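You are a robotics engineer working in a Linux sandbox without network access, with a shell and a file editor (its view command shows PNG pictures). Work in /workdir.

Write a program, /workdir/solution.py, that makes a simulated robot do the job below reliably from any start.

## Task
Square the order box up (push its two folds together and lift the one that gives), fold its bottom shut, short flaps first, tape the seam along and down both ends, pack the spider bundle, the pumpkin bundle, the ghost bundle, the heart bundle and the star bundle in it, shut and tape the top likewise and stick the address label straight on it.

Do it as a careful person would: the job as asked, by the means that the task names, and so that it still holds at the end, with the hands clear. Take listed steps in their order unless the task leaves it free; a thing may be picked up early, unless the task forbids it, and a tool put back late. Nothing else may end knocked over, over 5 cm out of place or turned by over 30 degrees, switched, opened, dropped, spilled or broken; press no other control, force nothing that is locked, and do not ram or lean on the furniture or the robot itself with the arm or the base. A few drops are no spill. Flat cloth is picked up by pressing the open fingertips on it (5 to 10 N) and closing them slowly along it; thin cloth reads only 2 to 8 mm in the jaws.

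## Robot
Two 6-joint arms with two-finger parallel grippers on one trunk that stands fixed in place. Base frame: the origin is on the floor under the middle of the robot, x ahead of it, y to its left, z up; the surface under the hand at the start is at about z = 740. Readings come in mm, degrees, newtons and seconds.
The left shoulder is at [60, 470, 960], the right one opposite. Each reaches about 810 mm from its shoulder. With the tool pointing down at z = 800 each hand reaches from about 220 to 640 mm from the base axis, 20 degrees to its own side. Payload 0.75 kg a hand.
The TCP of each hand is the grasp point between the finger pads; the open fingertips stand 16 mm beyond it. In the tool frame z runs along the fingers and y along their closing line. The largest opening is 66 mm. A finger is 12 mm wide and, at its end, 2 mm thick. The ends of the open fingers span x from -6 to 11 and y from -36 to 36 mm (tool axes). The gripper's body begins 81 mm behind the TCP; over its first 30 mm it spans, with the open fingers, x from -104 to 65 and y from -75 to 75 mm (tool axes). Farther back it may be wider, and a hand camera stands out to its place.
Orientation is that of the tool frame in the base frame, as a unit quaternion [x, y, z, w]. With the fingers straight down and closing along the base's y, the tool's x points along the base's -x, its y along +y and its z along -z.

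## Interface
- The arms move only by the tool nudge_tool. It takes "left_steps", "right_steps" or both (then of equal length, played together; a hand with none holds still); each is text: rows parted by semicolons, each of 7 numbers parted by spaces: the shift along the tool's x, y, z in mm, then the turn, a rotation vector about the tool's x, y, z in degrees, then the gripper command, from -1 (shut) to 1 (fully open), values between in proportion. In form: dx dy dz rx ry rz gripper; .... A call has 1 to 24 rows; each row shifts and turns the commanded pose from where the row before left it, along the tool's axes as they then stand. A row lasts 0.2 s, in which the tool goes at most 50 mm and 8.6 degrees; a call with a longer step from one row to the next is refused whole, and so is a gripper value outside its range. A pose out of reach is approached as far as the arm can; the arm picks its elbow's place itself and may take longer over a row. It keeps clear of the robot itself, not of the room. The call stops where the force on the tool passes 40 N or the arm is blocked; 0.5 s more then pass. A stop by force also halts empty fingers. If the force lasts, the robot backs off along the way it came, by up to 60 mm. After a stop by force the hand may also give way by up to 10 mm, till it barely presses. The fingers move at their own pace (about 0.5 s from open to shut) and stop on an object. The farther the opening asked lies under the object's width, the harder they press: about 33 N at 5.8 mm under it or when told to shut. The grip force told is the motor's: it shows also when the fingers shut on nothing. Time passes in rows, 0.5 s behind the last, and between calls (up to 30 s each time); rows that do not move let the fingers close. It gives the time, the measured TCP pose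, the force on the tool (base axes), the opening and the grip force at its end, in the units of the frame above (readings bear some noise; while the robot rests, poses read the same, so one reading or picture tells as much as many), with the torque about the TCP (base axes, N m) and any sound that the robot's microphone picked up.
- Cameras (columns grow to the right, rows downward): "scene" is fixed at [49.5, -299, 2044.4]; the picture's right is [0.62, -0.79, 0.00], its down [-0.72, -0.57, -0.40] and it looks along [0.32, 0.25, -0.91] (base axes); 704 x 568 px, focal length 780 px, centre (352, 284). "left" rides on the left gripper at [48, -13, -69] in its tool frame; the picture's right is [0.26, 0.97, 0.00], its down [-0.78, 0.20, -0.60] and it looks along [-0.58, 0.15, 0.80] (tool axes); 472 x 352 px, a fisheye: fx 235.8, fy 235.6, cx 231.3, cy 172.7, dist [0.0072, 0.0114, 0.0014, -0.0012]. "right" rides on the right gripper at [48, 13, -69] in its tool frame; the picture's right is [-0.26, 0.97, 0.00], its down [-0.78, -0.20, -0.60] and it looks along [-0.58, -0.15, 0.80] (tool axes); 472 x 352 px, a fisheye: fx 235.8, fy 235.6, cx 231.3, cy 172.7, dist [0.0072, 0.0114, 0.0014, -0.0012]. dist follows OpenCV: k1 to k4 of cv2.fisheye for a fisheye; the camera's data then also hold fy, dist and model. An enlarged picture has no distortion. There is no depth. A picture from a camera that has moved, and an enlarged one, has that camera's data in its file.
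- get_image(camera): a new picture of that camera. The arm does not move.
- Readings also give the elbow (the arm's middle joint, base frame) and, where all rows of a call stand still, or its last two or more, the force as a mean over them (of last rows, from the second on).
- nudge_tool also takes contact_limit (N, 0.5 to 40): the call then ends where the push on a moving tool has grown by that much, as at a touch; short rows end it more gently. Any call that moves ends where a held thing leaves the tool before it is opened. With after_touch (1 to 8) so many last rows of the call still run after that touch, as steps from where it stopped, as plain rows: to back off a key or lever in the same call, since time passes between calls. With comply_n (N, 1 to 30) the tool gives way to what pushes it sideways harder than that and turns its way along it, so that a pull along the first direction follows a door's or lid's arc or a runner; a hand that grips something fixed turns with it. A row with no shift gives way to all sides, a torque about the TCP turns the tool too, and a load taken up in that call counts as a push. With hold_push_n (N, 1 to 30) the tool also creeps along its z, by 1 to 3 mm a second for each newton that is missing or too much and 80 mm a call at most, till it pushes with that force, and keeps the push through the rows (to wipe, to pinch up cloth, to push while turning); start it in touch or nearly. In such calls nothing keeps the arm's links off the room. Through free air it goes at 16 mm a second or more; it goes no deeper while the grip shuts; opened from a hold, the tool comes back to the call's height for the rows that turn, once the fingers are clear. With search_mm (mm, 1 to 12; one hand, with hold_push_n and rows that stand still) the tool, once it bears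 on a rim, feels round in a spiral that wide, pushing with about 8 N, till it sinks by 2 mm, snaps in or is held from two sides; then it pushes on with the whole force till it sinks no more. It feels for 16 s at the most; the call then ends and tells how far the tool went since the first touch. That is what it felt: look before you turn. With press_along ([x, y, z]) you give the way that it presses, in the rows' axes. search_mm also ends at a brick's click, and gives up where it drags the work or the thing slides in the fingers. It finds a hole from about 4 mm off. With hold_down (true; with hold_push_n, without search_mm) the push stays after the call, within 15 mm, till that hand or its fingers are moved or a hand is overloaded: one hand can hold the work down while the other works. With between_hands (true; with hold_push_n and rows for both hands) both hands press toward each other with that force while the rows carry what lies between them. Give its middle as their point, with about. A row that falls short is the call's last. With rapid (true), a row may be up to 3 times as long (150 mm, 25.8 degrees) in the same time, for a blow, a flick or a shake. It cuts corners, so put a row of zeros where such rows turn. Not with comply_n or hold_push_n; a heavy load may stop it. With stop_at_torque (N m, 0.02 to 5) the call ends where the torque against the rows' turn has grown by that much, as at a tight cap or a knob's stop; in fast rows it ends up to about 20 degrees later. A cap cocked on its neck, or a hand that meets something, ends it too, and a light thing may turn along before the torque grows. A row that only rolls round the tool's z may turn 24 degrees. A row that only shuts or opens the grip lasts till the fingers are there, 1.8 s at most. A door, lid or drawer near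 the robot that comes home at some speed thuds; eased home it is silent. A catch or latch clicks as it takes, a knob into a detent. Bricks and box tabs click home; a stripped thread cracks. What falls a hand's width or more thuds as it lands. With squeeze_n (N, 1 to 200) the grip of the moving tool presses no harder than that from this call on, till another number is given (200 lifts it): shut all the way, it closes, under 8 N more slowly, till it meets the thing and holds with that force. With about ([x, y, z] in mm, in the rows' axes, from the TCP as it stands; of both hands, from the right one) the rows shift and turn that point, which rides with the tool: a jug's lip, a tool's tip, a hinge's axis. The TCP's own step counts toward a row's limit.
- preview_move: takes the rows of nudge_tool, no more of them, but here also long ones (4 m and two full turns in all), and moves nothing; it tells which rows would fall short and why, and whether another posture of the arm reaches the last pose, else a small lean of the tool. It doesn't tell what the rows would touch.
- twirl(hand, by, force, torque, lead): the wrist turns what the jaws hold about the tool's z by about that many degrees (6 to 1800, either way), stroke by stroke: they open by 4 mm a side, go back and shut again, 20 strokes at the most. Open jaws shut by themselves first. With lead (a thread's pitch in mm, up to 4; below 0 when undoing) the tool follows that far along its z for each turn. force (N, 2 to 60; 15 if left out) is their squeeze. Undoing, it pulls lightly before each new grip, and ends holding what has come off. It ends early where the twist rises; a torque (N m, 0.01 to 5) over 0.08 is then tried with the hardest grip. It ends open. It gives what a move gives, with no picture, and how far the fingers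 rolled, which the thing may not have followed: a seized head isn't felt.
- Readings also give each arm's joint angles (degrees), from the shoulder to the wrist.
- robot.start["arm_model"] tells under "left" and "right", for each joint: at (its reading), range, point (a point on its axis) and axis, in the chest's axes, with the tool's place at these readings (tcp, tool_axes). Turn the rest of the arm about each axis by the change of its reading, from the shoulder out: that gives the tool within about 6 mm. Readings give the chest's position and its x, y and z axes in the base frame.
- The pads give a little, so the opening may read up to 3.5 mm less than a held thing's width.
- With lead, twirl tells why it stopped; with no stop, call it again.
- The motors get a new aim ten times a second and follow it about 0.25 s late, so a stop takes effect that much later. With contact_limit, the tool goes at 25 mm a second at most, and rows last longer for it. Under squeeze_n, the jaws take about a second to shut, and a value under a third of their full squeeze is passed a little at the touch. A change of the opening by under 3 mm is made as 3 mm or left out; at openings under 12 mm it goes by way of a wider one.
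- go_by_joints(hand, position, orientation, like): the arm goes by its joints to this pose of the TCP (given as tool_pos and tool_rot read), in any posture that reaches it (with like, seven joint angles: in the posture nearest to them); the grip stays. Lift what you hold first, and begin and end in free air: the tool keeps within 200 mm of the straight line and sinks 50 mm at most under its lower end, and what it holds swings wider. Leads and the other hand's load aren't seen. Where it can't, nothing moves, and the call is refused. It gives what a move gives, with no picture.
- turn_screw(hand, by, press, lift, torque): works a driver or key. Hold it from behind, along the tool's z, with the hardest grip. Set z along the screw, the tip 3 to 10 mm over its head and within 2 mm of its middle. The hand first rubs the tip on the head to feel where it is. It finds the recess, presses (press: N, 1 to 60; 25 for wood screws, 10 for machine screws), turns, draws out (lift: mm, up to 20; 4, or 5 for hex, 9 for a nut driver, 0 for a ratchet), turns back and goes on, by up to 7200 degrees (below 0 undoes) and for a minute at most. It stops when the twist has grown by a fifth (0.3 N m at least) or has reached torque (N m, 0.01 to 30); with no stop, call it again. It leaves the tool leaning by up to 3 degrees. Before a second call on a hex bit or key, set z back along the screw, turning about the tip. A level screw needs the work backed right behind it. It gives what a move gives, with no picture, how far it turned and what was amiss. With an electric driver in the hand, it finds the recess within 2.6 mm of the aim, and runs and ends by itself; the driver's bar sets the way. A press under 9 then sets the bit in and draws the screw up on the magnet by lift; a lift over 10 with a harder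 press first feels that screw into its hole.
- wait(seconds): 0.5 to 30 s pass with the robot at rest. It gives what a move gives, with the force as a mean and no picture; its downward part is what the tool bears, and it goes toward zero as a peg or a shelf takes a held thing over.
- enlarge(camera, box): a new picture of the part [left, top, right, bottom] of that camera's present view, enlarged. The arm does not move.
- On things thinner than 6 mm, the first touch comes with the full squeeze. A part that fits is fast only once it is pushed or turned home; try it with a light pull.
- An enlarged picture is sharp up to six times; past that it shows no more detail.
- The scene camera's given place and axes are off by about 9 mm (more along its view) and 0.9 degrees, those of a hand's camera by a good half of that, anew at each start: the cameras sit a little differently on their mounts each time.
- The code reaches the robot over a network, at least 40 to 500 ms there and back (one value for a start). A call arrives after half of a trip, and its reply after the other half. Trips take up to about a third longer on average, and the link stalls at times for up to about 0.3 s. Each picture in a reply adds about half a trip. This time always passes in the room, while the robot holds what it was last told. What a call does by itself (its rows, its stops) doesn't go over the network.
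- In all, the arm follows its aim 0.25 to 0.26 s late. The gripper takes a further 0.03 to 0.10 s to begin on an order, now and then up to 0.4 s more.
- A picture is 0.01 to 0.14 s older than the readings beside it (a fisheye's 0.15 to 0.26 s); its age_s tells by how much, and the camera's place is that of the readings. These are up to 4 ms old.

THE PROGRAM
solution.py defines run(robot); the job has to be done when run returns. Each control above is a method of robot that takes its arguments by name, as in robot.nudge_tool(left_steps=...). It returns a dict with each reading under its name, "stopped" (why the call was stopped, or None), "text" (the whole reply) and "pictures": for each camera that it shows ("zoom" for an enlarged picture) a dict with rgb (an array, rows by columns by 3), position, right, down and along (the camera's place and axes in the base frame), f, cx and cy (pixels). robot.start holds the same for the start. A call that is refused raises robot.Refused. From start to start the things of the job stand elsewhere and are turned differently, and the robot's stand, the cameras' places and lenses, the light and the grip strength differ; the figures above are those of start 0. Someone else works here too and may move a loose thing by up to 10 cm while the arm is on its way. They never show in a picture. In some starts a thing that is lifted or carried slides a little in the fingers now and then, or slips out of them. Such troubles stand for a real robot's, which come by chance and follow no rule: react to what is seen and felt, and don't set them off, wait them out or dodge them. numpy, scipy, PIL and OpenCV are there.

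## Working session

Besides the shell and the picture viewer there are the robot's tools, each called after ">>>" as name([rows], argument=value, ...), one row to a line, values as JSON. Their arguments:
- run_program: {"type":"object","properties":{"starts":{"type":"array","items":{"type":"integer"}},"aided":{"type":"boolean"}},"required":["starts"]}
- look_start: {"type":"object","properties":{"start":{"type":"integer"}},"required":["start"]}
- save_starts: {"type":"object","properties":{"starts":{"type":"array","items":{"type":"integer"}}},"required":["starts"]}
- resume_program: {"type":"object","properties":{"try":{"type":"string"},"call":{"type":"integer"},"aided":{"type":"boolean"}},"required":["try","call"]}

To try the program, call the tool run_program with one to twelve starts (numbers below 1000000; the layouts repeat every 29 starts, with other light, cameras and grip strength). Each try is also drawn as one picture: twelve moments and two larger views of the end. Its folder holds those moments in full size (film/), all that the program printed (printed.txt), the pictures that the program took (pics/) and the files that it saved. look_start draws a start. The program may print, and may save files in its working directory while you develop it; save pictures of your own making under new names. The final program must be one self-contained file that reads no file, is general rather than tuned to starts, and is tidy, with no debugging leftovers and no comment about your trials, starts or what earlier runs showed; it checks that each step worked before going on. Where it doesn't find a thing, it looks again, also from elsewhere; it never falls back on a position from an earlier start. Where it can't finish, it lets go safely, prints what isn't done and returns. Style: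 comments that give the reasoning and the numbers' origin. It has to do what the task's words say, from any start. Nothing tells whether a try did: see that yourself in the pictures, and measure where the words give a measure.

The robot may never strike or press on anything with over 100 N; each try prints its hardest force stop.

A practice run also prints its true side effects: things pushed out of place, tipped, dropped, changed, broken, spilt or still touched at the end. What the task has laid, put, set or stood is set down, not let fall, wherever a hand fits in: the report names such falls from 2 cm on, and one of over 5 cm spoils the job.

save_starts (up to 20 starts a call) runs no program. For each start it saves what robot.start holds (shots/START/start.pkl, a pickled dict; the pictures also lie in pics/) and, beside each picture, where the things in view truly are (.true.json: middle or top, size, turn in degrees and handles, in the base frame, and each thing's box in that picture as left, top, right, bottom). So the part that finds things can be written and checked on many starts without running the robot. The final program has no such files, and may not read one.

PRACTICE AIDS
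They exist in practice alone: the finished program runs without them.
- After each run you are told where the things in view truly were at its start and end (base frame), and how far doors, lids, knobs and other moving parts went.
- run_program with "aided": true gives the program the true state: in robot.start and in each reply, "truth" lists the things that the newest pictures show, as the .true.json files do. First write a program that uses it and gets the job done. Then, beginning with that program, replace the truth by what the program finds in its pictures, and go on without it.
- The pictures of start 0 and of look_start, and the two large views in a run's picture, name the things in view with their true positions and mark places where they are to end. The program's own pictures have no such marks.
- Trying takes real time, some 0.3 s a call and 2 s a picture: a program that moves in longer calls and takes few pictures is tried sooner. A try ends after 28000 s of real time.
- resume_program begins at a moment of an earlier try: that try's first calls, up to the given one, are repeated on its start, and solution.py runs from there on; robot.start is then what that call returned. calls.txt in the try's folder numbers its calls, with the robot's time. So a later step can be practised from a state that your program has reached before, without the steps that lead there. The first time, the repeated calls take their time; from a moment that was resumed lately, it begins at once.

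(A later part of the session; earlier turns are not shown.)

```bash
cd /workdir && sed -n 430,860p src/6_job.py
```

```text
        self.box.lying, self.place = False, self.stand
        self.see('scene', 'right', moved=(40, 15), shear=8, flaps=5)

    # ------------------------------------------------------------ shutting

    def lock_square(self):
        """A short flap that leans in by 16 degrees keeps the tube square, but only a square tube lets it in.
        So both are gripped, which squares it, and the right one is bent in while the left hand makes way."""
        self.to(**{hand: pose.but(gap=50) for hand, pose in astride_short_flaps(self.top, 12, 115).items()})
        self.see('left', 'right', 'scene', moved=(4, 1), shear=3)
        top = self.top
        self.go(**astride_short_flaps(top, 8, 88))
        self.go(mm=12, **astride_short_flaps(top, 4, 50))
        self.grip(left=0, right=0)
        peek()
        self.go(deg=4, touching=True, **both([astride_short_flaps(top, angle, 50) for angle in (10, 20, 30, 42)]))
        peek()
        self.grip(left=OPEN, right=OPEN)
        self.go(**astride_short_flaps(top, 25, 115))
        self.box.shear, self.box.flaps = 89, np.array([0, 17, 0, -17.0])
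        self.see('left', 'right', 'scene', moved=(20, 8), shear=3, flaps=(3, 8, 3, 8))

    def fold_short_flaps(self, most=130):
        """Card springs back by some 55 degrees, so the flaps are pushed on into the box. Both go at once: one
        alone would slide the box."""
        begin = dict(zip(HANDS, self.box.flaps[[3, 1]]))
        self.to(**{hand: on_short_flap(self.top, hand, begin[hand], 18).moved(45 * Z) for hand in HANDS})
        self.see('left', 'right', moved=(4, 1))
        top = self.top
        self.go(**{hand: on_short_flap(top, hand, begin[hand], 12) for hand in HANDS})
        path = [{hand: on_short_flap(top, hand, begin[hand] + (40 - begin[hand]) * t) for hand in HANDS} for t in (0, 0.25, 0.5, 0.75)]
        path += [{hand: on_short_flap(top, hand, angle) for hand in HANDS} for angle in range(40, most + 1, 10)]
        self.go(mm=6, touching=True, **both(path[:7]))
        peek()
        self.go(mm=6, touching=True, **both(path[7:]))
        peek()
        self.call('wait', seconds=20)
        self.go(mm=8, touching=True, **both([{hand: on_short_flap(top, hand, angle, 1) for hand in HANDS} for angle in range(most - 10, 59, -10)]))
        self.go(**{hand: on_short_flap(top, hand, 50, 25).moved(40 * Z) for hand in HANDS})
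        self.box.flaps = np.array([0, 76, 0, 76.0])
        self.see('left', 'right', 'scene', moved=(20, 8), flaps=(3, 6, 3, 6))

    def fold_long_flaps(self):
        """The long flaps jam on short ones that stand up at all. So the right hand holds these down until the far
        flap lies over them, and then fetches the near one."""
        self.to(left=on_long_flap(self.top, 'left', 0, 50), right=between_short_flaps(self.top, 85, 33))
        self.see('left', 'right', 'scene', moved=(4, 1))
        top = self.top
        self.go(right=between_short_flaps(top, 60, 33))
        self.settle('right')
        self.go(mm=10, right=between_short_flaps(top, 1, 33))
        self.grip(right=60)
        self.go(mm=5, touching=True, right=between_short_flaps(top, -15, 60))
        peek()
        self.go(left=on_long_flap(top, 'left', 0, 10))
        self.go(mm=5, touching=True, left=[on_long_flap(top, 'left', angle, force=force)
                                           for angle, force in ((3, 10), (10, 10), (20, 10), (30, 10), (42, 6))])
        peek()
        self.grip(right=33)
        self.go(mm=15, right=between_short_flaps(top, 100, 33).moved(-13 * top.e))
        self.box.flaps = np.array([0, 88, 42, 88.0])
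        self.to(right=on_long_flap(top, 'right', 0, 35))
        self.go(right=on_long_flap(top, 'right', 0, 10))
        self.go(mm=5, touching=True, right=[on_long_flap(top, 'right', angle, force=10) for angle in (3, 10, 20, 30)])
        peek()
        self.go(mm=6, touching=True, **both([{hand: on_long_flap(top, hand, angle, force=6) for hand in HANDS} for angle in (45, 54, 62, 71, 80, 90)]))
        peek()
        self.call('wait', seconds=15)
        self.go(mm=10, touching=True, **{hand: on_long_flap(top, hand, 90, 80).moved(35 * side * top.e) for hand, side in SIDE.items()})
        self.box.flaps = np.array([45, 88, 45, 88.0])
        self.see('left', 'right', 'scene', moved=(20, 8), flaps=(10, 2, 10, 2))

    # ------------------------------------------------------------ taping

    def take_gun(self):
        arm = self.arm['right']
        self.to(right=at_handle(self.gun, 190).moved(-20 * heading(self.gun[2])).but(gap=54))
        self.go(right=arm.aim.but(R=arm.aim.R @ spin(1, 25)))
        view = self.view('right')
        self.gun = refine([view], HANDLE.plus(HUB), red_like, self.gun)
        shot(view, at_place(HANDLE.plus(HUB), self.gun)); log('gun', self.gun, true_thing('red tape gun'))
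        self.go(right=[at_handle(self.gun, up) for up in (110, 55)])
        self.settle('right')
        self.go(mm=12, right=at_handle(self.gun))
        self.settle('right', mm=2)
        self.grip(right=0)
        self.go(mm=8, rest=3, touching=True, right=at_handle(self.gun, 110))
        self.go(mm=20, right=at_handle(self.gun, 320))
        self.hold_gun(HANGING)

    def hold_gun(self, grasp):
        arm, self.grasp = self.arm['right'], grasp
        arm.contact = grasp.p + grasp.R @ ROLLER
        arm.load = gun_balls(grasp)

    def see_gun(self, mm, deg):
        """Measure how the gun sits in the fingers. The left camera looks along the seam, the scene camera across it."""
        arm, grasp = self.arm['right'], self.grasp
        tool, load, arm.load = arm.pose, arm.load, None
        views = [self.view('left', masked=()), self.view('scene', tool.p + tool.R @ arm.contact)]
        arm.load = load

        def changed(x):
            R = turn(x[3:]) @ grasp.R
            return Pose(grasp.p + x[:3] + (grasp.R - R) @ ROLLER / 4, R)

        def solids_at(x):
            return TAPE.placed(*changed(x)[:2]).placed(tool.p, tool.R)

        fit = fit_outline(views, solids_at, lambda x: [view.eye for view in views], tape_like, np.zeros(6),
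                          np.diag([mm, mm / 2, mm, deg, deg, deg]) ** 2)
        [shot(view, solids_at(fit.x)) for view in views]; log('gunfit', fit.good, fit.points, '%.2f' % fit.share, fit.x)
        if fit.share > 0.3:
            self.hold_gun(changed(fit.x))
        log('roller', self.roller(), true_roller(self))
        return fit.good

    def roller(self):
        """Where the roller's axis is by the readings: (u, e, z) from the middle of the shut flaps' surface."""
        arm, top = self.arm['right'], self.top
        return (arm.pose.p + arm.pose.R @ arm.contact - top.at(0, 0, 1.5 * CARD)) @ np.column_stack([top.u, top.e, Z])

    def hold_flaps(self):
        self.to(left=across_seam(self.top, 110))
        self.settle('left')
        self.see('left', 'scene', moved=(4, 1), flaps=(5, 1, 5, 1))
        top = self.top
        self.go(mm=8, touching=True, left=[across_seam(top, 60), across_seam(top, 0, 5), across_seam(top, 0, 17)])
        self.box.flaps = np.full(4, 90.0)
        self.see('left', 'scene', moved=(10, 4), flaps=1)

    def twist_gun(self, deg):
        """The handle has 6 degrees of play to either side in the fingers, which a push on the roller takes up."""
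        R = self.grasp.R @ spin(2, deg + math.degrees(math.asin(self.grasp.R[1, 0])))
        self.hold_gun(Pose(self.grasp.p + (self.grasp.R - R) @ (32 * X), R))

    def roll(self, u, z, lean=8, push=(0, 0), skew=(0, 0)):
        """Bring the roller's axis there. The tape's pull and the joints' friction put it off by up to 15 mm, which
        the readings show, so the aim is corrected. Where the roller presses, the aim follows it instead: the push is
        right only if it is reckoned from where the card is met."""
        self.sounds = []
        pressed = np.array([push[0], 0, push[1]]) != 0
        self.sunk = self.sunk * pressed
        for _ in range(3):
            top = self.top._replace(c=self.top.at(*(self.drift + self.sunk)))
            self.go(mm=6, deg=3, touching=True, right=with_roller(top, self.grasp, u, z, lean, push, skew))
            miss = self.roller() - [u, 0, z] - self.sunk
            self.drift = np.clip(self.drift - 0.7 * miss * ~pressed, -20, 20)
            self.sunk = np.clip(self.sunk + 0.7 * miss * pressed, -12, 12)
            if norm(miss * [1, 1.7, 1]) < 5:
                break
        log('roll', (u, z, lean, push), self.roller(), self.drift, self.sunk, true_roller(self), self.sounds)

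    def tape_start(self):
        self.hold_gun(HANGING)
        self.drift = self.sunk = ZERO
        self.to(right=with_roller(self.top, self.grasp, 110, 70))
        self.go(right=with_roller(self.top, self.grasp, 100, 35))
        self.see_gun(9, 4)
        self.go(right=with_roller(self.top, self.grasp, 100, 28))
        self.see_gun(4, 2)
        self.go(right=[with_roller(self.top, self.grasp, *point) for point in ((150, 30), (145, -45, -6))])

    def tape_first(self):
        wall = HALF_LONG + CARD + ROLLER_RADIUS
        self.roll(wall + 10, -50, -6)
        self.twist_gun(6)
        for z in (-52, -28, -4):
            self.roll(wall, z, 0, (-4, 0))
        self.roll(wall + 2, 28)
        self.roll(90, 28)
        self.see_gun(4, 3)
        for u in (88, 52):
            self.roll(u, 12, push=(0, -4.5))

    def tape_rest(self):
        top = self.top
        self.go(mm=10, touching=True, left=[across_seam(top, 0), across_seam(top, 45)])
        self.go(left=beside_seam(top, 40))
        self.go(mm=8, touching=True, left=[beside_seam(top, 0), beside_seam(top, 0, 17)])
        self.look('scene', moved=(6, 2), flaps=1)
        for u, lean in ((10, 8), (-30, 15), (-70, 25), (-102, 35)):
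            self.roll(u, 12, lean, (0, -4.5))

    def tape_end(self):
        wall = HALF_LONG + CARD + ROLLER_RADIUS
        self.roll(-108, 26, 50)
        self.twist_gun(0)
        self.roll(-wall - 10, 18, 62)
        self.roll(-wall - 8, 2, 66)
        self.twist_gun(-6)
        for z in (-10, -30, -52):
            self.roll(-wall, z, 61, (4.5, 0))
        self.view('scene', self.top.c)

    def tape_cut(self):
        wall = HALF_LONG + CARD + ROLLER_RADIUS
        top = self.top
        for lean in (48, 38, 28):
            self.roll(-wall, -52, lean, (3, 0))
        self.roll(-wall - 30, -50, 30)
        self.roll(-wall - 100, -10, 20)
        self.roll(-wall - 70, 70)
        self.go(mm=10, left=[beside_seam(top, 0), beside_seam(top, 60)])

    def put_gun_back(self):
        arm = self.arm['right']
        self.to(right=laying_gun(self.gun, HANG).moved(130 * Z).but(gap=0))
        self.go(mm=10, right=laying_gun(self.gun, HANG).moved(40 * Z))
        self.go(mm=6, touching=True, right=[laying_gun(self.gun, hang) for hang in np.linspace(HANG, 0, 7)])
        peek(); log('gun', self.gun, true_thing('red tape gun'))
        self.grip(right=54)
        arm.load, arm.contact = None, ZERO
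        self.go(right=at_handle(self.gun, 130))
        peek(); log('gun', self.gun, true_thing('red tape gun'))

    def tape_shows(self):
        """Whether the tape runs all along the seam and at least 35 mm down both ends."""
        self.to(**at_corners(Site.of(self.place, self.top.c[2] + 25), out=50))
        views = [self.view(camera, self.top.c) for camera in (*HANDS, 'scene')]
        fit_box(self.rig, self.box, views, moved=(10, 4), flaps=3)
        top, end = self.top, HALF_LONG + CARD
        parts = [(views, [(u, e, 1.5 * CARD) for u in range(-100, 101, 20) for e in (-12, 12)]),
                 (views[:1], [(-end, e, z) for z in range(-5, -66, -10) for e in (-12, 12)]),
                 (views[1:2], [(end, e, z) for z in range(-5, -66, -10) for e in (-12, 12)])]
        for seen, spots in parts:
            points = np.array([[top.at(*spot) for spot in spots]])
            for view in seen:
                say('tape', view.camera[0], ''.join('?' if v != v else str(min(9, max(0, int(7 * v)))) for v in log_ratio(view.sample(view.pixels(points)), 1, 2)[0]))

    def take_corners(self, z, slope, force):
        self.to(**at_corners(Site.of(self.place, z + 60), slope, out=50))
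        self.see('left', 'right', 'scene', moved=(6, 2), flaps=2)
        site = Site.of(self.place, z)
        self.go(**at_corners(site, slope, out=20))
        self.settle(*HANDS, mm=3)
        self.go(mm=4, touching=True, rest=2, **both([at_corners(site, slope), at_corners(site, slope, force=force)]))

    def leave_corners(self, site, slope, rolled, up):
        self.go(mm=5, touching=True, **at_corners(site, slope, rolled, out=5))
        self.go(mm=12, **both([at_corners(site._replace(c=site.c + rise * Z), slope, rolled, out=35) for rise in (5, up)]))

    def slide_box(self, new):
        """Shift the box between both hands, when its flaps are folded and give no hold."""
        if norm((new - self.place) * [1, 1, 2]) < 10:
            return
        z = self.top.c[2] - 35
        self.take_corners(z, 50, 6)
        self.go(mm=6, deg=2, touching=True, **both([at_corners(Site.of(place, z), force=6) for place in np.linspace(self.place, new, 4)]))
        self.leave_corners(Site.of(new, z), 50, 0, 90)
        self.place = new
        self.see('left', 'right', 'scene', moved=(15, 6), flaps=4)

    def turn_over(self):
        """Hold the box between both hands and roll it over in the air, where its flaps swing clear of all."""
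        self.choose_packing()
        new = self.choose_landing()
        site, slope, _ = turning_over(self.place, new)[0]
        self.take_corners(site.c[2], slope, 10)
        path = turning_over(self.place, new)
        for first in range(0, len(path), 9):
            self.go(mm=12, deg=4, touching=True, **both([at_corners(*step, force=13) for step in path[first:first + 9]]))
            peek()
        self.leave_corners(*path[-1], 130)
        self.box.far_flaps, self.box.flaps, self.place = 90, np.zeros(4), new
        self.see('left', 'right', 'scene', moved=(20, 8), flaps=4)

    # ------------------------------------------------------------ packing

    def carry_open_box(self, new):
        """Lift it a little by its short flaps and set it down at the new place."""
        if norm(new - self.place) < 10:
            return
        self.to(**{hand: pose.but(gap=50) for hand, pose in by_short_flaps(self.top, 75).items()})
        self.see('left', 'right', 'scene', moved=(4, 1))
        old, poses = self.place.copy(), by_short_flaps(self.top)
        self.go(mm=10, touching=True, **poses)
        self.grip(left=0, right=0)
        path = [(old, 14)] + [(place, 14) for place in np.linspace(old, new, 6)[1:]] + [(new, -1)]
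        self.go(mm=10, deg=4, touching=True, **{hand: [carried(pose, old, place).moved(up * Z) for place, up in path] for hand, pose in poses.items()})
        peek()
        self.grip(left=50, right=50)
        self.place = new
        self.go(mm=12, **by_short_flaps(self.top, 75))
        self.see('left', 'right', 'scene', moved=(15, 6), flaps=6)

    def locate_bundles(self, bundles):
        """Their places and the heights of their tops, which depend on whether they lie on the board or on the table."""
        self.park(*HANDS)
        view = self.view('scene', np.array([*self.board[:2], TABLE + 30]))
        for bundle, place in find_bundles([view], bundles, self.board, BOARD_TOP + BUNDLE_HEIGHT).items():
            on_board = at_place(BOARD, self.board).distance(np.array([*place[:2], TABLE + 5])) < 5
            z = (BOARD_TOP if on_board else TABLE) + BUNDLE_HEIGHT
            self.bundles[bundle] = refine_bundle(view, bundle, place, z), z
            log('locate', bundle.name, self.bundles[bundle], true_thing(bundle.name + ' bundle'))

    def take_bundle(self, hand, bundle, place, grip):
        """grip gives the hand's pose for a place of the bundle. The hand's own camera has the last word."""
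        arm, pose = self.arm[hand], grip(place)
        self.to(**{hand: pose.moved(-75 * pose.R[:, 2])})
        self.settle(hand, mm=3)
        view = self.view(hand)
        place = refine_bundle(view, bundle, place, pose.p[2] + GRIP_DEPTH)
        log('seen', bundle.name, place, true_thing(bundle.name + ' bundle')); shot_bundle(view, bundle, place, pose.p[2] + GRIP_DEPTH)
        pose = grip(place)
        self.go(mm=15, **{hand: pose.moved(-30 * pose.R[:, 2])})
        self.settle(hand)
        self.go(mm=8, **{hand: pose})
        self.grip(**{hand: 0})
        log('width', arm.width, true_thing(bundle.name + ' bundle'))
        arm.load = np.array([[0, 0, 3, 42.0]])
        self.go(mm=15, **{hand: arm.aim.moved(70 * Z)})
        log('held', arm.width, true_thing(bundle.name + ' bundle'))

    def set_down(self, hand, pose, up):
        self.go(mm=15, touching=True, **{hand: pose.moved(15 * Z)})
        self.go(mm=5, touching=True, **{hand: pose})
        self.grip(**{hand: OPEN})
        self.arm[hand].load = None
        self.go(mm=15, **{hand: self.arm[hand].aim.moved(up * Z)})

    def hand_over(self, bundle, place, z):
        """The left hand brings a bundle to the spot, leaning as far as its reach asks for. Gives its place there."""
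        things = Solids.of([PLATE]).plus(self.box.panels(self.place))

        def taking(place, flip, lean, tilt):
            return at_bundle(Site.of(place + [0, 0, bundle.closing + flip], z), lean, tilt)

        def leaving(flip, lean):
            return at_bundle(Site.of(self.spot + [0, 0, flip], TABLE + BUNDLE_HEIGHT - 1), lean).but(gap=0)

        def worth(flip, lean, tilt, spot_flip):
            """A tilt takes up some of the opening, which has only 11 mm to spare."""
            pose = taking(place, flip, lean, tilt)
            ease = self.ease([('left', pose), ('left', pose.moved(70 * Z)), ('left', leaving(spot_flip, lean))], things)
            return min(ease, 9) - abs(tilt) / 5 - abs(lean - PACKING_LEAN) / 20

        flip, lean, tilt, spot_flip = max(itertools.product((0, 180), (0, 12, 23, 35), range(-20, 21, 5), (0, 180)), key=lambda how: worth(*how))
        log('how', flip, lean, tilt, spot_flip, worth(flip, lean, tilt, spot_flip))
        self.take_bundle('left', bundle, place, lambda place: taking(place, flip, lean, tilt))
        self.to(left=leaving(spot_flip, lean).moved(75 * Z))
        self.settle('left', mm=3)
        self.set_down('left', leaving(spot_flip, lean), 90)
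        self.to(left=Pose(np.array([340, 280, 950.0]), frame(-Z, x=Y)))
        return self.spot + [0, 0, spot_flip - flip - bundle.closing]

    def stow(self, bundle, place):
        def grip(place):
            """A long bundle is taken off its middle, to keep it from the wall."""
            site = Site.of(place + [0, 0, bundle.closing + flip], TABLE + BUNDLE_HEIGHT)
            return at_bundle(site, PACKING_LEAN).moved(-max(0, bundle.length / 2 - 33) * site.e)

        flip = 180 * (cos(place[2] + bundle.closing - self.spot[2]) < 0)
        self.take_bundle('right', bundle, place, grip)
        self.to(right=in_slot(self.place, bundle.slot).moved(190 * Z).but(gap=0))
        self.see('right', 'scene', moved=(4, 1))
        slot = in_slot(self.place, bundle.slot).but(gap=0)
        self.go(right=slot.moved(160 * Z))
        self.settle('right')
        self.go(mm=15, right=slot.moved(70 * Z))
        self.settle('right')
        self.set_down('right', slot, 190)
        peek(); log('stowed', true_in_box(self, bundle.name + ' bundle'))

    def pack(self, bundle):
        place, z = self.bundles[bundle]
        self.stow(bundle, self.hand_over(bundle, place, z))

    def ready_to_pack(self):
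        self.carry_open_box(self.packing)
        self.bundles = {}
        self.locate_bundles(BUNDLES)

    # ------------------------------------------------------------ the label

    def choose_labelling(self):
        def ease_at(place, near):
            top = Site.of(place, self.top.c[2])
            label = label_site(top)
            poses = [('right', pinching(label, *point)) for point in ((-36, 3), (-20, 70), (-75, 15))]
            poses += [('left', on_label(label, u, e)) for u in (-50, 50) for e in (-22, 22)]
            poses += at_corners(top._replace(c=top.at(0, 0, -35)), out=20).items()
            fetching = [('right', pinching(Site.of(self.label, LABEL_HEIGHT), u, 0, gap=30)) for u in (-36, -65)]
            return min(self.ease(poses, near), self.ease(fetching, self.box.panels(place)))

        return self.best_place(ease_at, self.place, range(325, 436, 10), range(-180, -29, 10), range(-70, -20, 7), stay=True)

    def take_label(self):
        view = self.look_from('right', np.array([*self.label[:2], LABEL_HEIGHT]), 210, steep=60)
        self.label = refine_label(view, self.label, LABEL_HEIGHT)
        shot(view, at_place(LABEL, self.label)); log('label', self.label, true_thing('address label'))
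        label = Site.of(self.label, LABEL_HEIGHT)
        self.to(right=pinching(label, -70, 60, gap=30))
        self.go(mm=15, right=pinching(label, -65, 0, gap=30))
        self.settle('right')
        self.go(mm=8, right=pinching(label, -36, 4, gap=30))
        self.grip(right=0)
        self.go(mm=6, touching=True, right=[pinching(label, u, up) for u, up in ((-32, 25), (-25, 55), (-25, 110))])
        self.view('right'); peek(); log('label', true_thing('address label'))

    def lay_label(self):
        label = label_site(self.top)
        self.to(right=pinching(label, -10, 110), left=on_label(label, 110, 0, 60))
        self.go(mm=10, right=pinching(label, -14, 68))
        self.view('left'); log('label', true_thing('address label'))
        self.go(mm=6, touching=True, right=[pinching(label, u, up) for u, up in ((-24, 42), (-32, 22), (-36, 8))])
        self.go(left=on_label(label, 15, 0, 15))
        self.go(mm=5, touching=True, left=[on_label(label, 15, 0), on_label(label, 15, 0, 0, 6)])
        self.go(rest=3, touching=True, right=pinching(label, -36, 9, gap=12))
        self.go(mm=6, touching=True, right=[pinching(label, u, up, gap=12) for u, up in ((-60, 9), (-75, 25))])
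        self.park('right')
        log('label', true_thing('address label'))
        for e in (0, -20, 20):
            for u in (-44, 44):
                self.go(mm=10, touching=True, left=[on_label(label, 0, e, 6), on_label(label, 0, e, 0, 5), on_label(label, u, e, 0, 5), on_label(label, u, e, 8)])
        self.go(left=on_label(label, 60, 0, 70))
        self.park('left')
        view = self.view('scene', label.c)
        say('label', refine_label(view, np.r_[label.c[:2], yaw_of(label.u)], label.c[2]), self.place, true_thing('address label'), true_box())

    def steps(self):
        shut = [('short', self.fold_short_flaps), ('long', self.fold_long_flaps), ('slide', lambda: self.slide_box(self.choose_taping())),
                ('gun', self.take_gun), ('hold', self.hold_flaps), ('t0', self.tape_start), ('t1', self.tape_first), ('t2', self.tape_rest), ('t3', self.tape_end),
                ('cut', self.tape_cut), ('back', self.put_gun_back), ('check', self.tape_shows)]
        return [('find the things', self.survey), ('choose', lambda: setattr(self, 'stand', self.choose_stand(TABLE + 163.5))), ('square', self.square_up), ('stand', self.stand_up),
                ('lock', self.lock_square), *shut, ('turn', self.turn_over), ('ready', self.ready_to_pack),
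                *[(bundle.name, lambda bundle=bundle: self.pack(bundle)) for bundle in BUNDLES],
                ('to stand', lambda: self.carry_open_box(self.choose_stand(self.top.c[2]))), *shut,
                ('slide', lambda: self.slide_box(self.choose_labelling())), ('label', self.take_label), ('lay', self.lay_label)]
```

```bash
cd /workdir && cat dev/hooks.py dev/mock.py dev/mock_more.py build.sh lg rl dev/off.py dev/lay.py
```

```text
# ================================================================ development hooks
import pickle, glob, os, time, io, traceback
np.set_printoptions(precision=1, suppress=True, linewidth=220)
DEV = dict(stop=None, extra=None, overlay=False)
_G = globals()
class _P(pickle.Pickler):
    def persistent_id(s, o): return o.__name__ if isinstance(o, type) and _G.get(o.__name__) is o and o.__module__ == Pose.__module__ else None
class _U(pickle.Unpickler):
    def persistent_load(s, n): return _G[n]
def dump(o, f):
    with open(f, 'wb') as h: _P(h).dump(o)
def undump(f): return _U(open(f, 'rb')).load()
def log(*a):
    with open('log.txt', 'a') as f: print(Spy.n, *a, file=f)
def say(*a):
    log(*a)
    if re.search('FAILED|again|resumed', str(a)): print(Spy.n, *a)
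class Spy:
    n = 0; truth = {}; last = None
    def __init__(s, robot):
        s.robot, s.start, s.Refused = robot, robot.start, robot.Refused
        s.take(robot.start)
    def take(s, r):
        if r.get('truth'): Spy.truth = {t['name']: t for t in r['truth']}
        Spy.last = r
    def __getattr__(s, name):
        def call(**kw):
            r = getattr(s.robot, name)(**kw); Spy.n += 1; s.take(r)
            for line in r['text'].split('\n'):
                if re.search(r'heard|short|stopped:|blocked|reach', line) and not line.startswith('stops so'): log('  !!', line[:200])
            if r['stopped']: log('  STOP', r['stopped'][:150])
            return r
        return call
def true_box():
    T = Spy.truth; A, B = [], []
    ang = ' '.join('%s=%.0f' % (''.join(w[0] for w in n.split()[2:3 if 'wall' in n else 4]), t['now']) for n, t in sorted(T.items()) if n.startswith('order box') and 'now' in t)
    if 'order box' not in T: return ang
    t = T['order box']
    return 'front %s yaw %s tilt %s %s' % (np.array(t['centre']), t['yaw'], t['tilt'], ang)
def overlay(view, solids, name):
    im = np.clip(view.rgb, 0, 255).astype(np.uint8); im[view.free < 1, 2] //= 2
    line = outline_of(solids, view, view.eye, 5)
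    for p in line.pixel: cv2.circle(im, tuple(p.round().astype(int)), 1, (0, 255, 0), -1)
    cv2.imwrite(name, im[..., ::-1])
_fit_box = fit_box
def fit_box(rig, box, views, *a, **kw):
    f = _fit_box(rig, box, views, *a, **kw); place = rig.x[42:]
    log('  fit', '+'.join(v.camera[0] for v in views), 'ok ' if f.good else 'BAD', f.points, '%.2f s%.0f' % (f.share, f.surprise), place, 'shear %.0f' % box.shear, box.flaps.round(),
        '| wall', box.panels(place).middle[0], '| true', true_box())
    for v in views: overlay(v, box.panels(place), 'fit_%03d_%s.jpg' % (Spy.n, v.camera[0]))
    return f
_play = Motion.play
def play(self, paths, touching):
    try: _play(self, paths, touching)
    finally:
        fr = [f.name for f in traceback.extract_stack() if f.name not in ('go', 'play', 'run', '<module>')][-2:]
        log('/'.join(fr), ' | '.join('%s %s err %s F %s w %.0f q %s' % (h[0], a.pose.p.round().astype(int), a.pose.p - a.aim.p, a.force.round().astype(int), a.width, a.q.round().astype(int)) for h, a in self.arm.items() if h in paths))
Motion.play = play
def save(job, k):
    r = job.call('wait', seconds=0.5) if 'left_tool_pos' not in Spy.last else Spy.last
    dump(({n: v for n, v in vars(job).items() if n != 'robot'}, k, Spy.n, r['right_tool_pos']), 'state_%d_%.1f.pkl' % (Spy.n, r['time']))
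def run(robot):
    spy, k = Spy(robot), 0
    if robot.start.get('time', 1) > 0.01:
        fs = [f for f in glob.glob('/workdir/runs/*/state_[0-9]*_*.[0-9].pkl') if abs(float(f.split('_')[-1][:-4]) - robot.start['time']) < 6]
        f = min(sorted(fs, reverse=True), key=lambda f: norm(np.array(undump(f)[3]) - robot.start['right_tool_pos']) + abs(float(f.split('_')[-1][:-4]) - robot.start['time']))
        state, k, Spy.n, p = undump(f)
        print('mismatch', np.array(p) - robot.start['right_tool_pos'], robot.start['time'])
        job = Job.__new__(Job); vars(job).update(state, robot=spy); say('resumed', f); k = DEV.get('jump', {}).get(k, k); vars(job).pop('views', None)
    else:
        job = Job(spy)
    _G['JOB'] = job; marks = []; log('wall', time.strftime('%H:%M:%S'))
    if DEV.get('first'): DEV['first'](job)
    for k, (name, step) in list(enumerate(job.steps()))[k:]:
        log('=====', k, name); t = time.time()
        try: step()
        except Exception as e:
            say('FAILED', name, repr(e), [(f.name, f.lineno) for f in traceback.extract_tb(e.__traceback__)][-4:]); break
        save(job, k + 1); marks.append('%d@%d' % (k + 1, Spy.n))
        if k == DEV['stop']: break
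    else: marks.append('DONE')
    if DEV['extra']: DEV['extra'](job)
    log('wall', time.strftime('%H:%M:%S'), 'cpu %.0f' % time.process_time()); print(marks[-1] if marks else '')
def peek(tag=''):
    """truth only: a scene picture whose truth is logged"""
    if 'truth' in Spy.last:
        JOB.call('get_image', camera='scene'); log('  peek', tag, true_box())
def shot(view, solids):
    overlay(view, solids, 'fit_%03d_%s.jpg' % (Spy.n, view.camera[0]))
def true_thing(name):
    t = Spy.truth.get(name)
    return t and (t['centre'], t.get('handles'), t['yaw'], t['tilt'])
def true_roller(job):
    if 'truth' not in Spy.last: return ''
    JOB.call('get_image', camera='scene'); t = Spy.truth.get('red tape gun'); b = Spy.truth.get('order box')
    if not t or not b: return 'unseen'
    c, h = np.array(t['centre'], float), np.array(t['handles'][0], float)
    d = unit(c - h); gy = -job.arm['right'].pose.R[:, 1]; gz = unit(np.cross(d, gy)); gx = turn(-10.3 * gz) @ d
    r = c + 141.5 * gx - 50.5 * np.cross(gz, gx)
    top = job.top; u = heading(b['yaw']); u = u * np.sign(u @ top.u); e = np.cross(Z, u); m = np.array(b['centre']); m = m + 76.75 * e * np.sign((top.c - m) @ e) + 48 * Z
    return 'true %s boxoff %s' % ((r - m) @ np.column_stack([u, e, Z]), (m - top.c - 5.25 * Z) @ np.column_stack([u, e, Z]))
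def shot_bundle(view, bundle, place, z):
    im = np.clip(view.rgb, 0, 255).astype(np.uint8); im[view.free < 1, 2] //= 2
    P = np.c_[bundle.outline, np.zeros(len(bundle.outline))] @ spin(2, place[2]).T + [*place[:2], z]
    cv2.polylines(im, [view.pixels(P).round().astype(np.int32)], True, (0, 255, 0), 1)
    cv2.imwrite('fit_%03d_%s.jpg' % (Spy.n, view.camera[0]), im[..., ::-1])
def true_in_box(job, name):
    t, b = Spy.truth.get(name), Spy.truth.get('order box')
    if not t or not b: return 'unseen'
    top = job.top; u = heading(b['yaw']); u = u * np.sign(u @ top.u); e = np.cross(Z, u); m = np.array(b['centre']); m = m + 76.75 * e * np.sign((top.c - m) @ e)
    d = np.array(t['centre']) - m
    return 'u %.0f e %.0f z %s yaw %.0f tilt %s' % (d @ u, d @ e, t['foot_top_z'], t['yaw'] - yaw_of(u), t['tilt'])
def lean_log(hand, deg, pose):
    if deg > 3: log('  lean', hand, deg, pose.p.round())
"""kinematic dry run of the whole job on a layout: reach, leans, clearances"""
exec(open('/workdir/dev/lay.py').read())
import traceback
V=len(sys.argv)>1 and sys.argv[1]=='v'
def say(*a):
    if V: print(*a)
log=say
def peek(*a): pass
shot_=shot
true_thing=true_roller=true_in_box=true_box=shot_bundle=lambda *a: ''
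notes={}
def where():
    return (['']+[f.name for f in traceback.extract_stack() if f.filename.endswith('6_job.py') and f.name not in ('to','again','attempt','<lambda>','roll','park')])[-1]
def lean_log(hand,deg,pose):
    if deg>2: k=(STEP,where(),hand[0],'lean'); notes[k]=max(notes.get(k,0),deg)
def play(self,paths,touching):
    near=self.neighbours(); w=where()
    for rows in zip(*paths.values()):
        for hand,row in zip(paths,rows): a=self.arm[hand]; a.row=row; a.q=row.joints.copy(); a.width=max(row.aim.gap,3)
        self.rows+=1
        for hand in paths:
            a=self.arm[hand]; m,r=a.balls(); o,ro=self.arm['left' if hand=='right' else 'right'].balls()
            d=(norm(m[:,None]-o)-ro-r[:,None]).min()
            if d<0: k=(STEP,w,'arms'); notes[k]=min(notes.get(k,0),round(d))
            if w in ('take_gun','put_gun_back','take_bundle','take_label'): n=Solids.of([PLATE,FAR_SIDE])
            else: n=near
            if a.load is not None and hand=='right' and len(a.load)>1: n=Solids.of([PLATE,FAR_SIDE]).plus(at_place(BOARD.plus(BUNDLE_ZONE),self.board)).plus(at_place(FEEDER.plus(LABEL),self.label)) if w not in ('take_gun','put_gun_back') else n
            d=(n.distance(m[:-5])-r[:-5]).min()
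            if d<-3: k=(STEP,w,hand[0],'near'); notes[k]=min(notes.get(k,0),round(d))
Motion.play=play
Motion.call=lambda self,name,**k: {}
Motion.view=lambda self,*a,**k: None
Motion.feel_down=lambda self,**p: self.go(**{h:q.moved(-2*Z) for h,q in p.items()})
Job.look=lambda self,*a,**k: True
Job.see_gun=lambda *a: True
refine=lambda views,solids,like,place: place
refine_label=lambda view,near,z: near
refine_bundle=lambda view,bundle,near,z: near
exec(open('/workdir/dev/mock_more.py').read())
for st in map(int,sys.argv[1+V:]):
    shot=shot_; job=layout(st%29); shot=lambda *a: None; notes.clear(); job.rows=0; t=time.time()
    G=json.load(open('/workdir/dev/guns.json'))
    if str(st%29) in G: job.gun=np.array(G[str(st%29)],float)
    job.true_bundles=job.bundles
    job.rig.x[:36]=np.random.default_rng(st).normal(size=36)*(2*Rig.ARM_SPREAD)*0.8
    STEP=0; job.park(*HANDS); out=''
    for STEP,(name,step) in list(enumerate(job.steps()))[1:]:
        try: step()
        except Trouble as e: out='FAILED %d %s %s %s'%(STEP,name,e,[f.name for f in traceback.extract_tb(e.__traceback__) if f.filename.endswith('6_job.py')][-2:]); break
    print(st,out,'rows',job.rows,'%.0fs'%(time.time()-t),' '.join('%s=%d'%('/'.join(map(str,k)),v) for k,v in notes.items()),flush=True)
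def _loc(self,bundles):
    self.park(*HANDS)
    for b in bundles: self.bundles[b]=self.true_bundles[b.name],BOARD_TOP+BUNDLE_HEIGHT
Job.locate_bundles=_loc
Job.tape_shows=lambda self: self.to(**at_corners(Site.of(self.place, self.top.c[2] + 25), out=50)) or True
_open=Job.open_folds
def _of(self,seam):
    try: _open(self,seam)
    except Trouble as e:
        if 'did not give' not in str(e): raise
        self.box.shear=25; self.go(**{h:self.arm[h].aim.moved(80*Z) for h in HANDS})
Job.open_folds=_of
Job.again=lambda self,step,*a,**k: step()
#!/bin/sh
# ./build.sh [extra dev files]: src + dev hooks -> solution.py ;  ./build.sh final: src alone
cd /workdir
if [ "$1" = final ]; then cat src/*.py > solution.py; else cat src/*.py dev/hooks.py "$@" > solution.py; fi
python3 -m py_compile solution.py
#!/bin/sh
# lg RUN[_startN] [tail lines] [grep -v pattern] [width]: compact log
case $1 in *_*) f=/workdir/runs/${1%%_*}_start${1##*_}/log.txt;; *) f=$(ls -d /workdir/runs/$1_* | head -1)/log.txt;; esac
sed -e 's/_run_code\///; s/| wall \[[^]]*\] //; s/ \(bt\|ft\|lt\|rt\|bb\|fb\|lb\|rb\)=-\?[01]\b//g; s/\[ */[/g; s/  */ /g; s/np.float64//g; s/array//g; s/ q \[[^]]*\]//g; s/\(\.[0-9]\)[0-9]\{3,\}/\1/g' $f | grep -v "${3:-^$}" | tail -n ${2:-60} | cut -c1-${4:-210}
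#!/bin/sh
/workdir/lg $1 ${2:-400} '^$' 260 | grep -E 'roll \(|fit|FAIL|STOP|=====|roller|peek' | sed 's/ boxoff \[[^]]*\]//'
"""offline helpers: load the src modules into this namespace"""
import glob, pickle, sys, time
for f in sorted(glob.glob('/workdir/src/*.py')): exec(compile(open(f).read(), f, 'exec'))
np.set_printoptions(precision=1, suppress=True, linewidth=200)
import json
_G=globals()
class _U(pickle.Unpickler):
    def persistent_load(s,n): return _G[n]
def state(f):
    job=Job.__new__(Job); vars(job).update(_U(open(glob.glob(f)[0],'rb')).load()[0]); return job
def show(plan,gamma=0.7): return (255*np.clip(np.nan_to_num(plan.rgb)/255,0,1)**gamma).astype(np.uint8)
def write(ims,cols,name='v/a.png'):
    h=max(i.shape[0] for i in ims); w=max(i.shape[1] for i in ims); ims=[np.pad(i,((0,h-i.shape[0]),(0,w-i.shape[1]),(0,0))) for i in ims]
    while len(ims)%cols: ims.append(ims[0]*0)
    cv2.imwrite('/workdir/'+name,np.vstack([np.hstack(ims[i:i+cols]) for i in range(0,len(ims),cols)])[...,::-1])
def shot(st):
    S=pickle.load(open(f'/workdir/shots/{st}/start.pkl','rb')); T={}
    for c in ('scene','left','right'): T.update({t['name']:t for t in json.load(open(f'/workdir/shots/{st}/pics/000_{c}.true.json'))['things']})
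    class R:
        start=S
        def get_image(s,camera): return dict(S,text='',pictures={camera:S['pictures'][camera]})
    return Job(R()),T
exec(open('/workdir/dev/off.py').read())
def say(*a): print(*a)
def layout(st):
    job,T=shot(st)
    job.table_edge=find_table_edge([job.overview])
    sp=T['spider bundle'] if 'spider bundle' in T else None
    off={'spider':(0,95),'pumpkin':(-47,3),'ghost':(47,3),'heart':(-47,-92),'star':(47,-92)}
    n=next(n for n in off if n+' bundle' in T); t=T[n+' bundle']; yaw=t['yaw']
    c=np.array(t['centre'])-off[n][0]*heading(yaw)-off[n][1]*heading(yaw+90); job.board=np.array([*c[:2],yaw])
    job.bundles={n:np.array([*(c+o[0]*heading(yaw)+o[1]*heading(yaw+90))[:2],yaw]) for n,o in off.items()}
    if 'red tape gun' in T: g=T['red tape gun']; h=np.array(g['handles'][0],float); job.gun=np.array([*h[:2],yaw_of(np.array(g['centre'])-h)-10.3])
    else: job.gun=np.array([job.table_edge+100,job.board[1]-660,0])
    l=next((t for n,t in T.items() if n=='address label'),None)
    job.label=np.array([*l['centre'][:2],wrap(l['yaw']+(90 if l['size'][0]<l['size'][1] else 0),180)]) if l else find_label([job.overview])[0]
    job.T=T
    job.place=find_flat_box([job.overview])[0]
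    return job
```

```bash
cd /workdir && sed -n 150,175p src/2_vision.py; ls runs | tail -30; df -h /workdir | tail -1
```

```text
    return found.only(np.isfinite(cost[rows, best]))


class Fit(NamedTuple):
    x: np.ndarray
    covariance: np.ndarray
    points: int         # outline points in sight
    share: float        # the part of them that lies on an edge in the picture
    surprise: float     # how far the result is from the prior, as a squared Mahalanobis distance

    @property
    def good(self):
        return self.points > 25 and self.share > 0.6 and self.surprise < 60


def fit_outline(views, solids_at, eyes_at, likeness, prior, covariance, start=None, reaches=(20, 13, 8, 5, 3, 3)):
    """Bring a model's outline onto the edges in the views, weighed against a Gaussian prior on its parameters.

    The search for edges narrows from round to round, and what stays far off counts less and less.
    """
    x = np.array(prior if start is None else start, float)
    information = np.linalg.inv(covariance)
    for reach in reaches:
        solids, eyes = solids_at(x), eyes_at(x)
        lines = [outline_of(solids, view, eye) for view, eye in zip(views, eyes)]
        edges = [find_edges(view, line, likeness, reach) if len(line.solid) else line for view, line in zip(views, lines)]
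072_start11
072_start20
072_start22
072_start26
072_start3
072_start7
072_start8
072_start9
073_start29
073_start31
073_start33
073_start34
073_start36
073_start37
073_start38
073_start40
073_start43
073_start48
073_start53
073_start54
074_start29
074_start30
074_start31
074_start36
074_start37
074_start38
074_start40
074_start48
074_start53
074_start54
/dev/vda        252G  6.5G   75G   8% /
```

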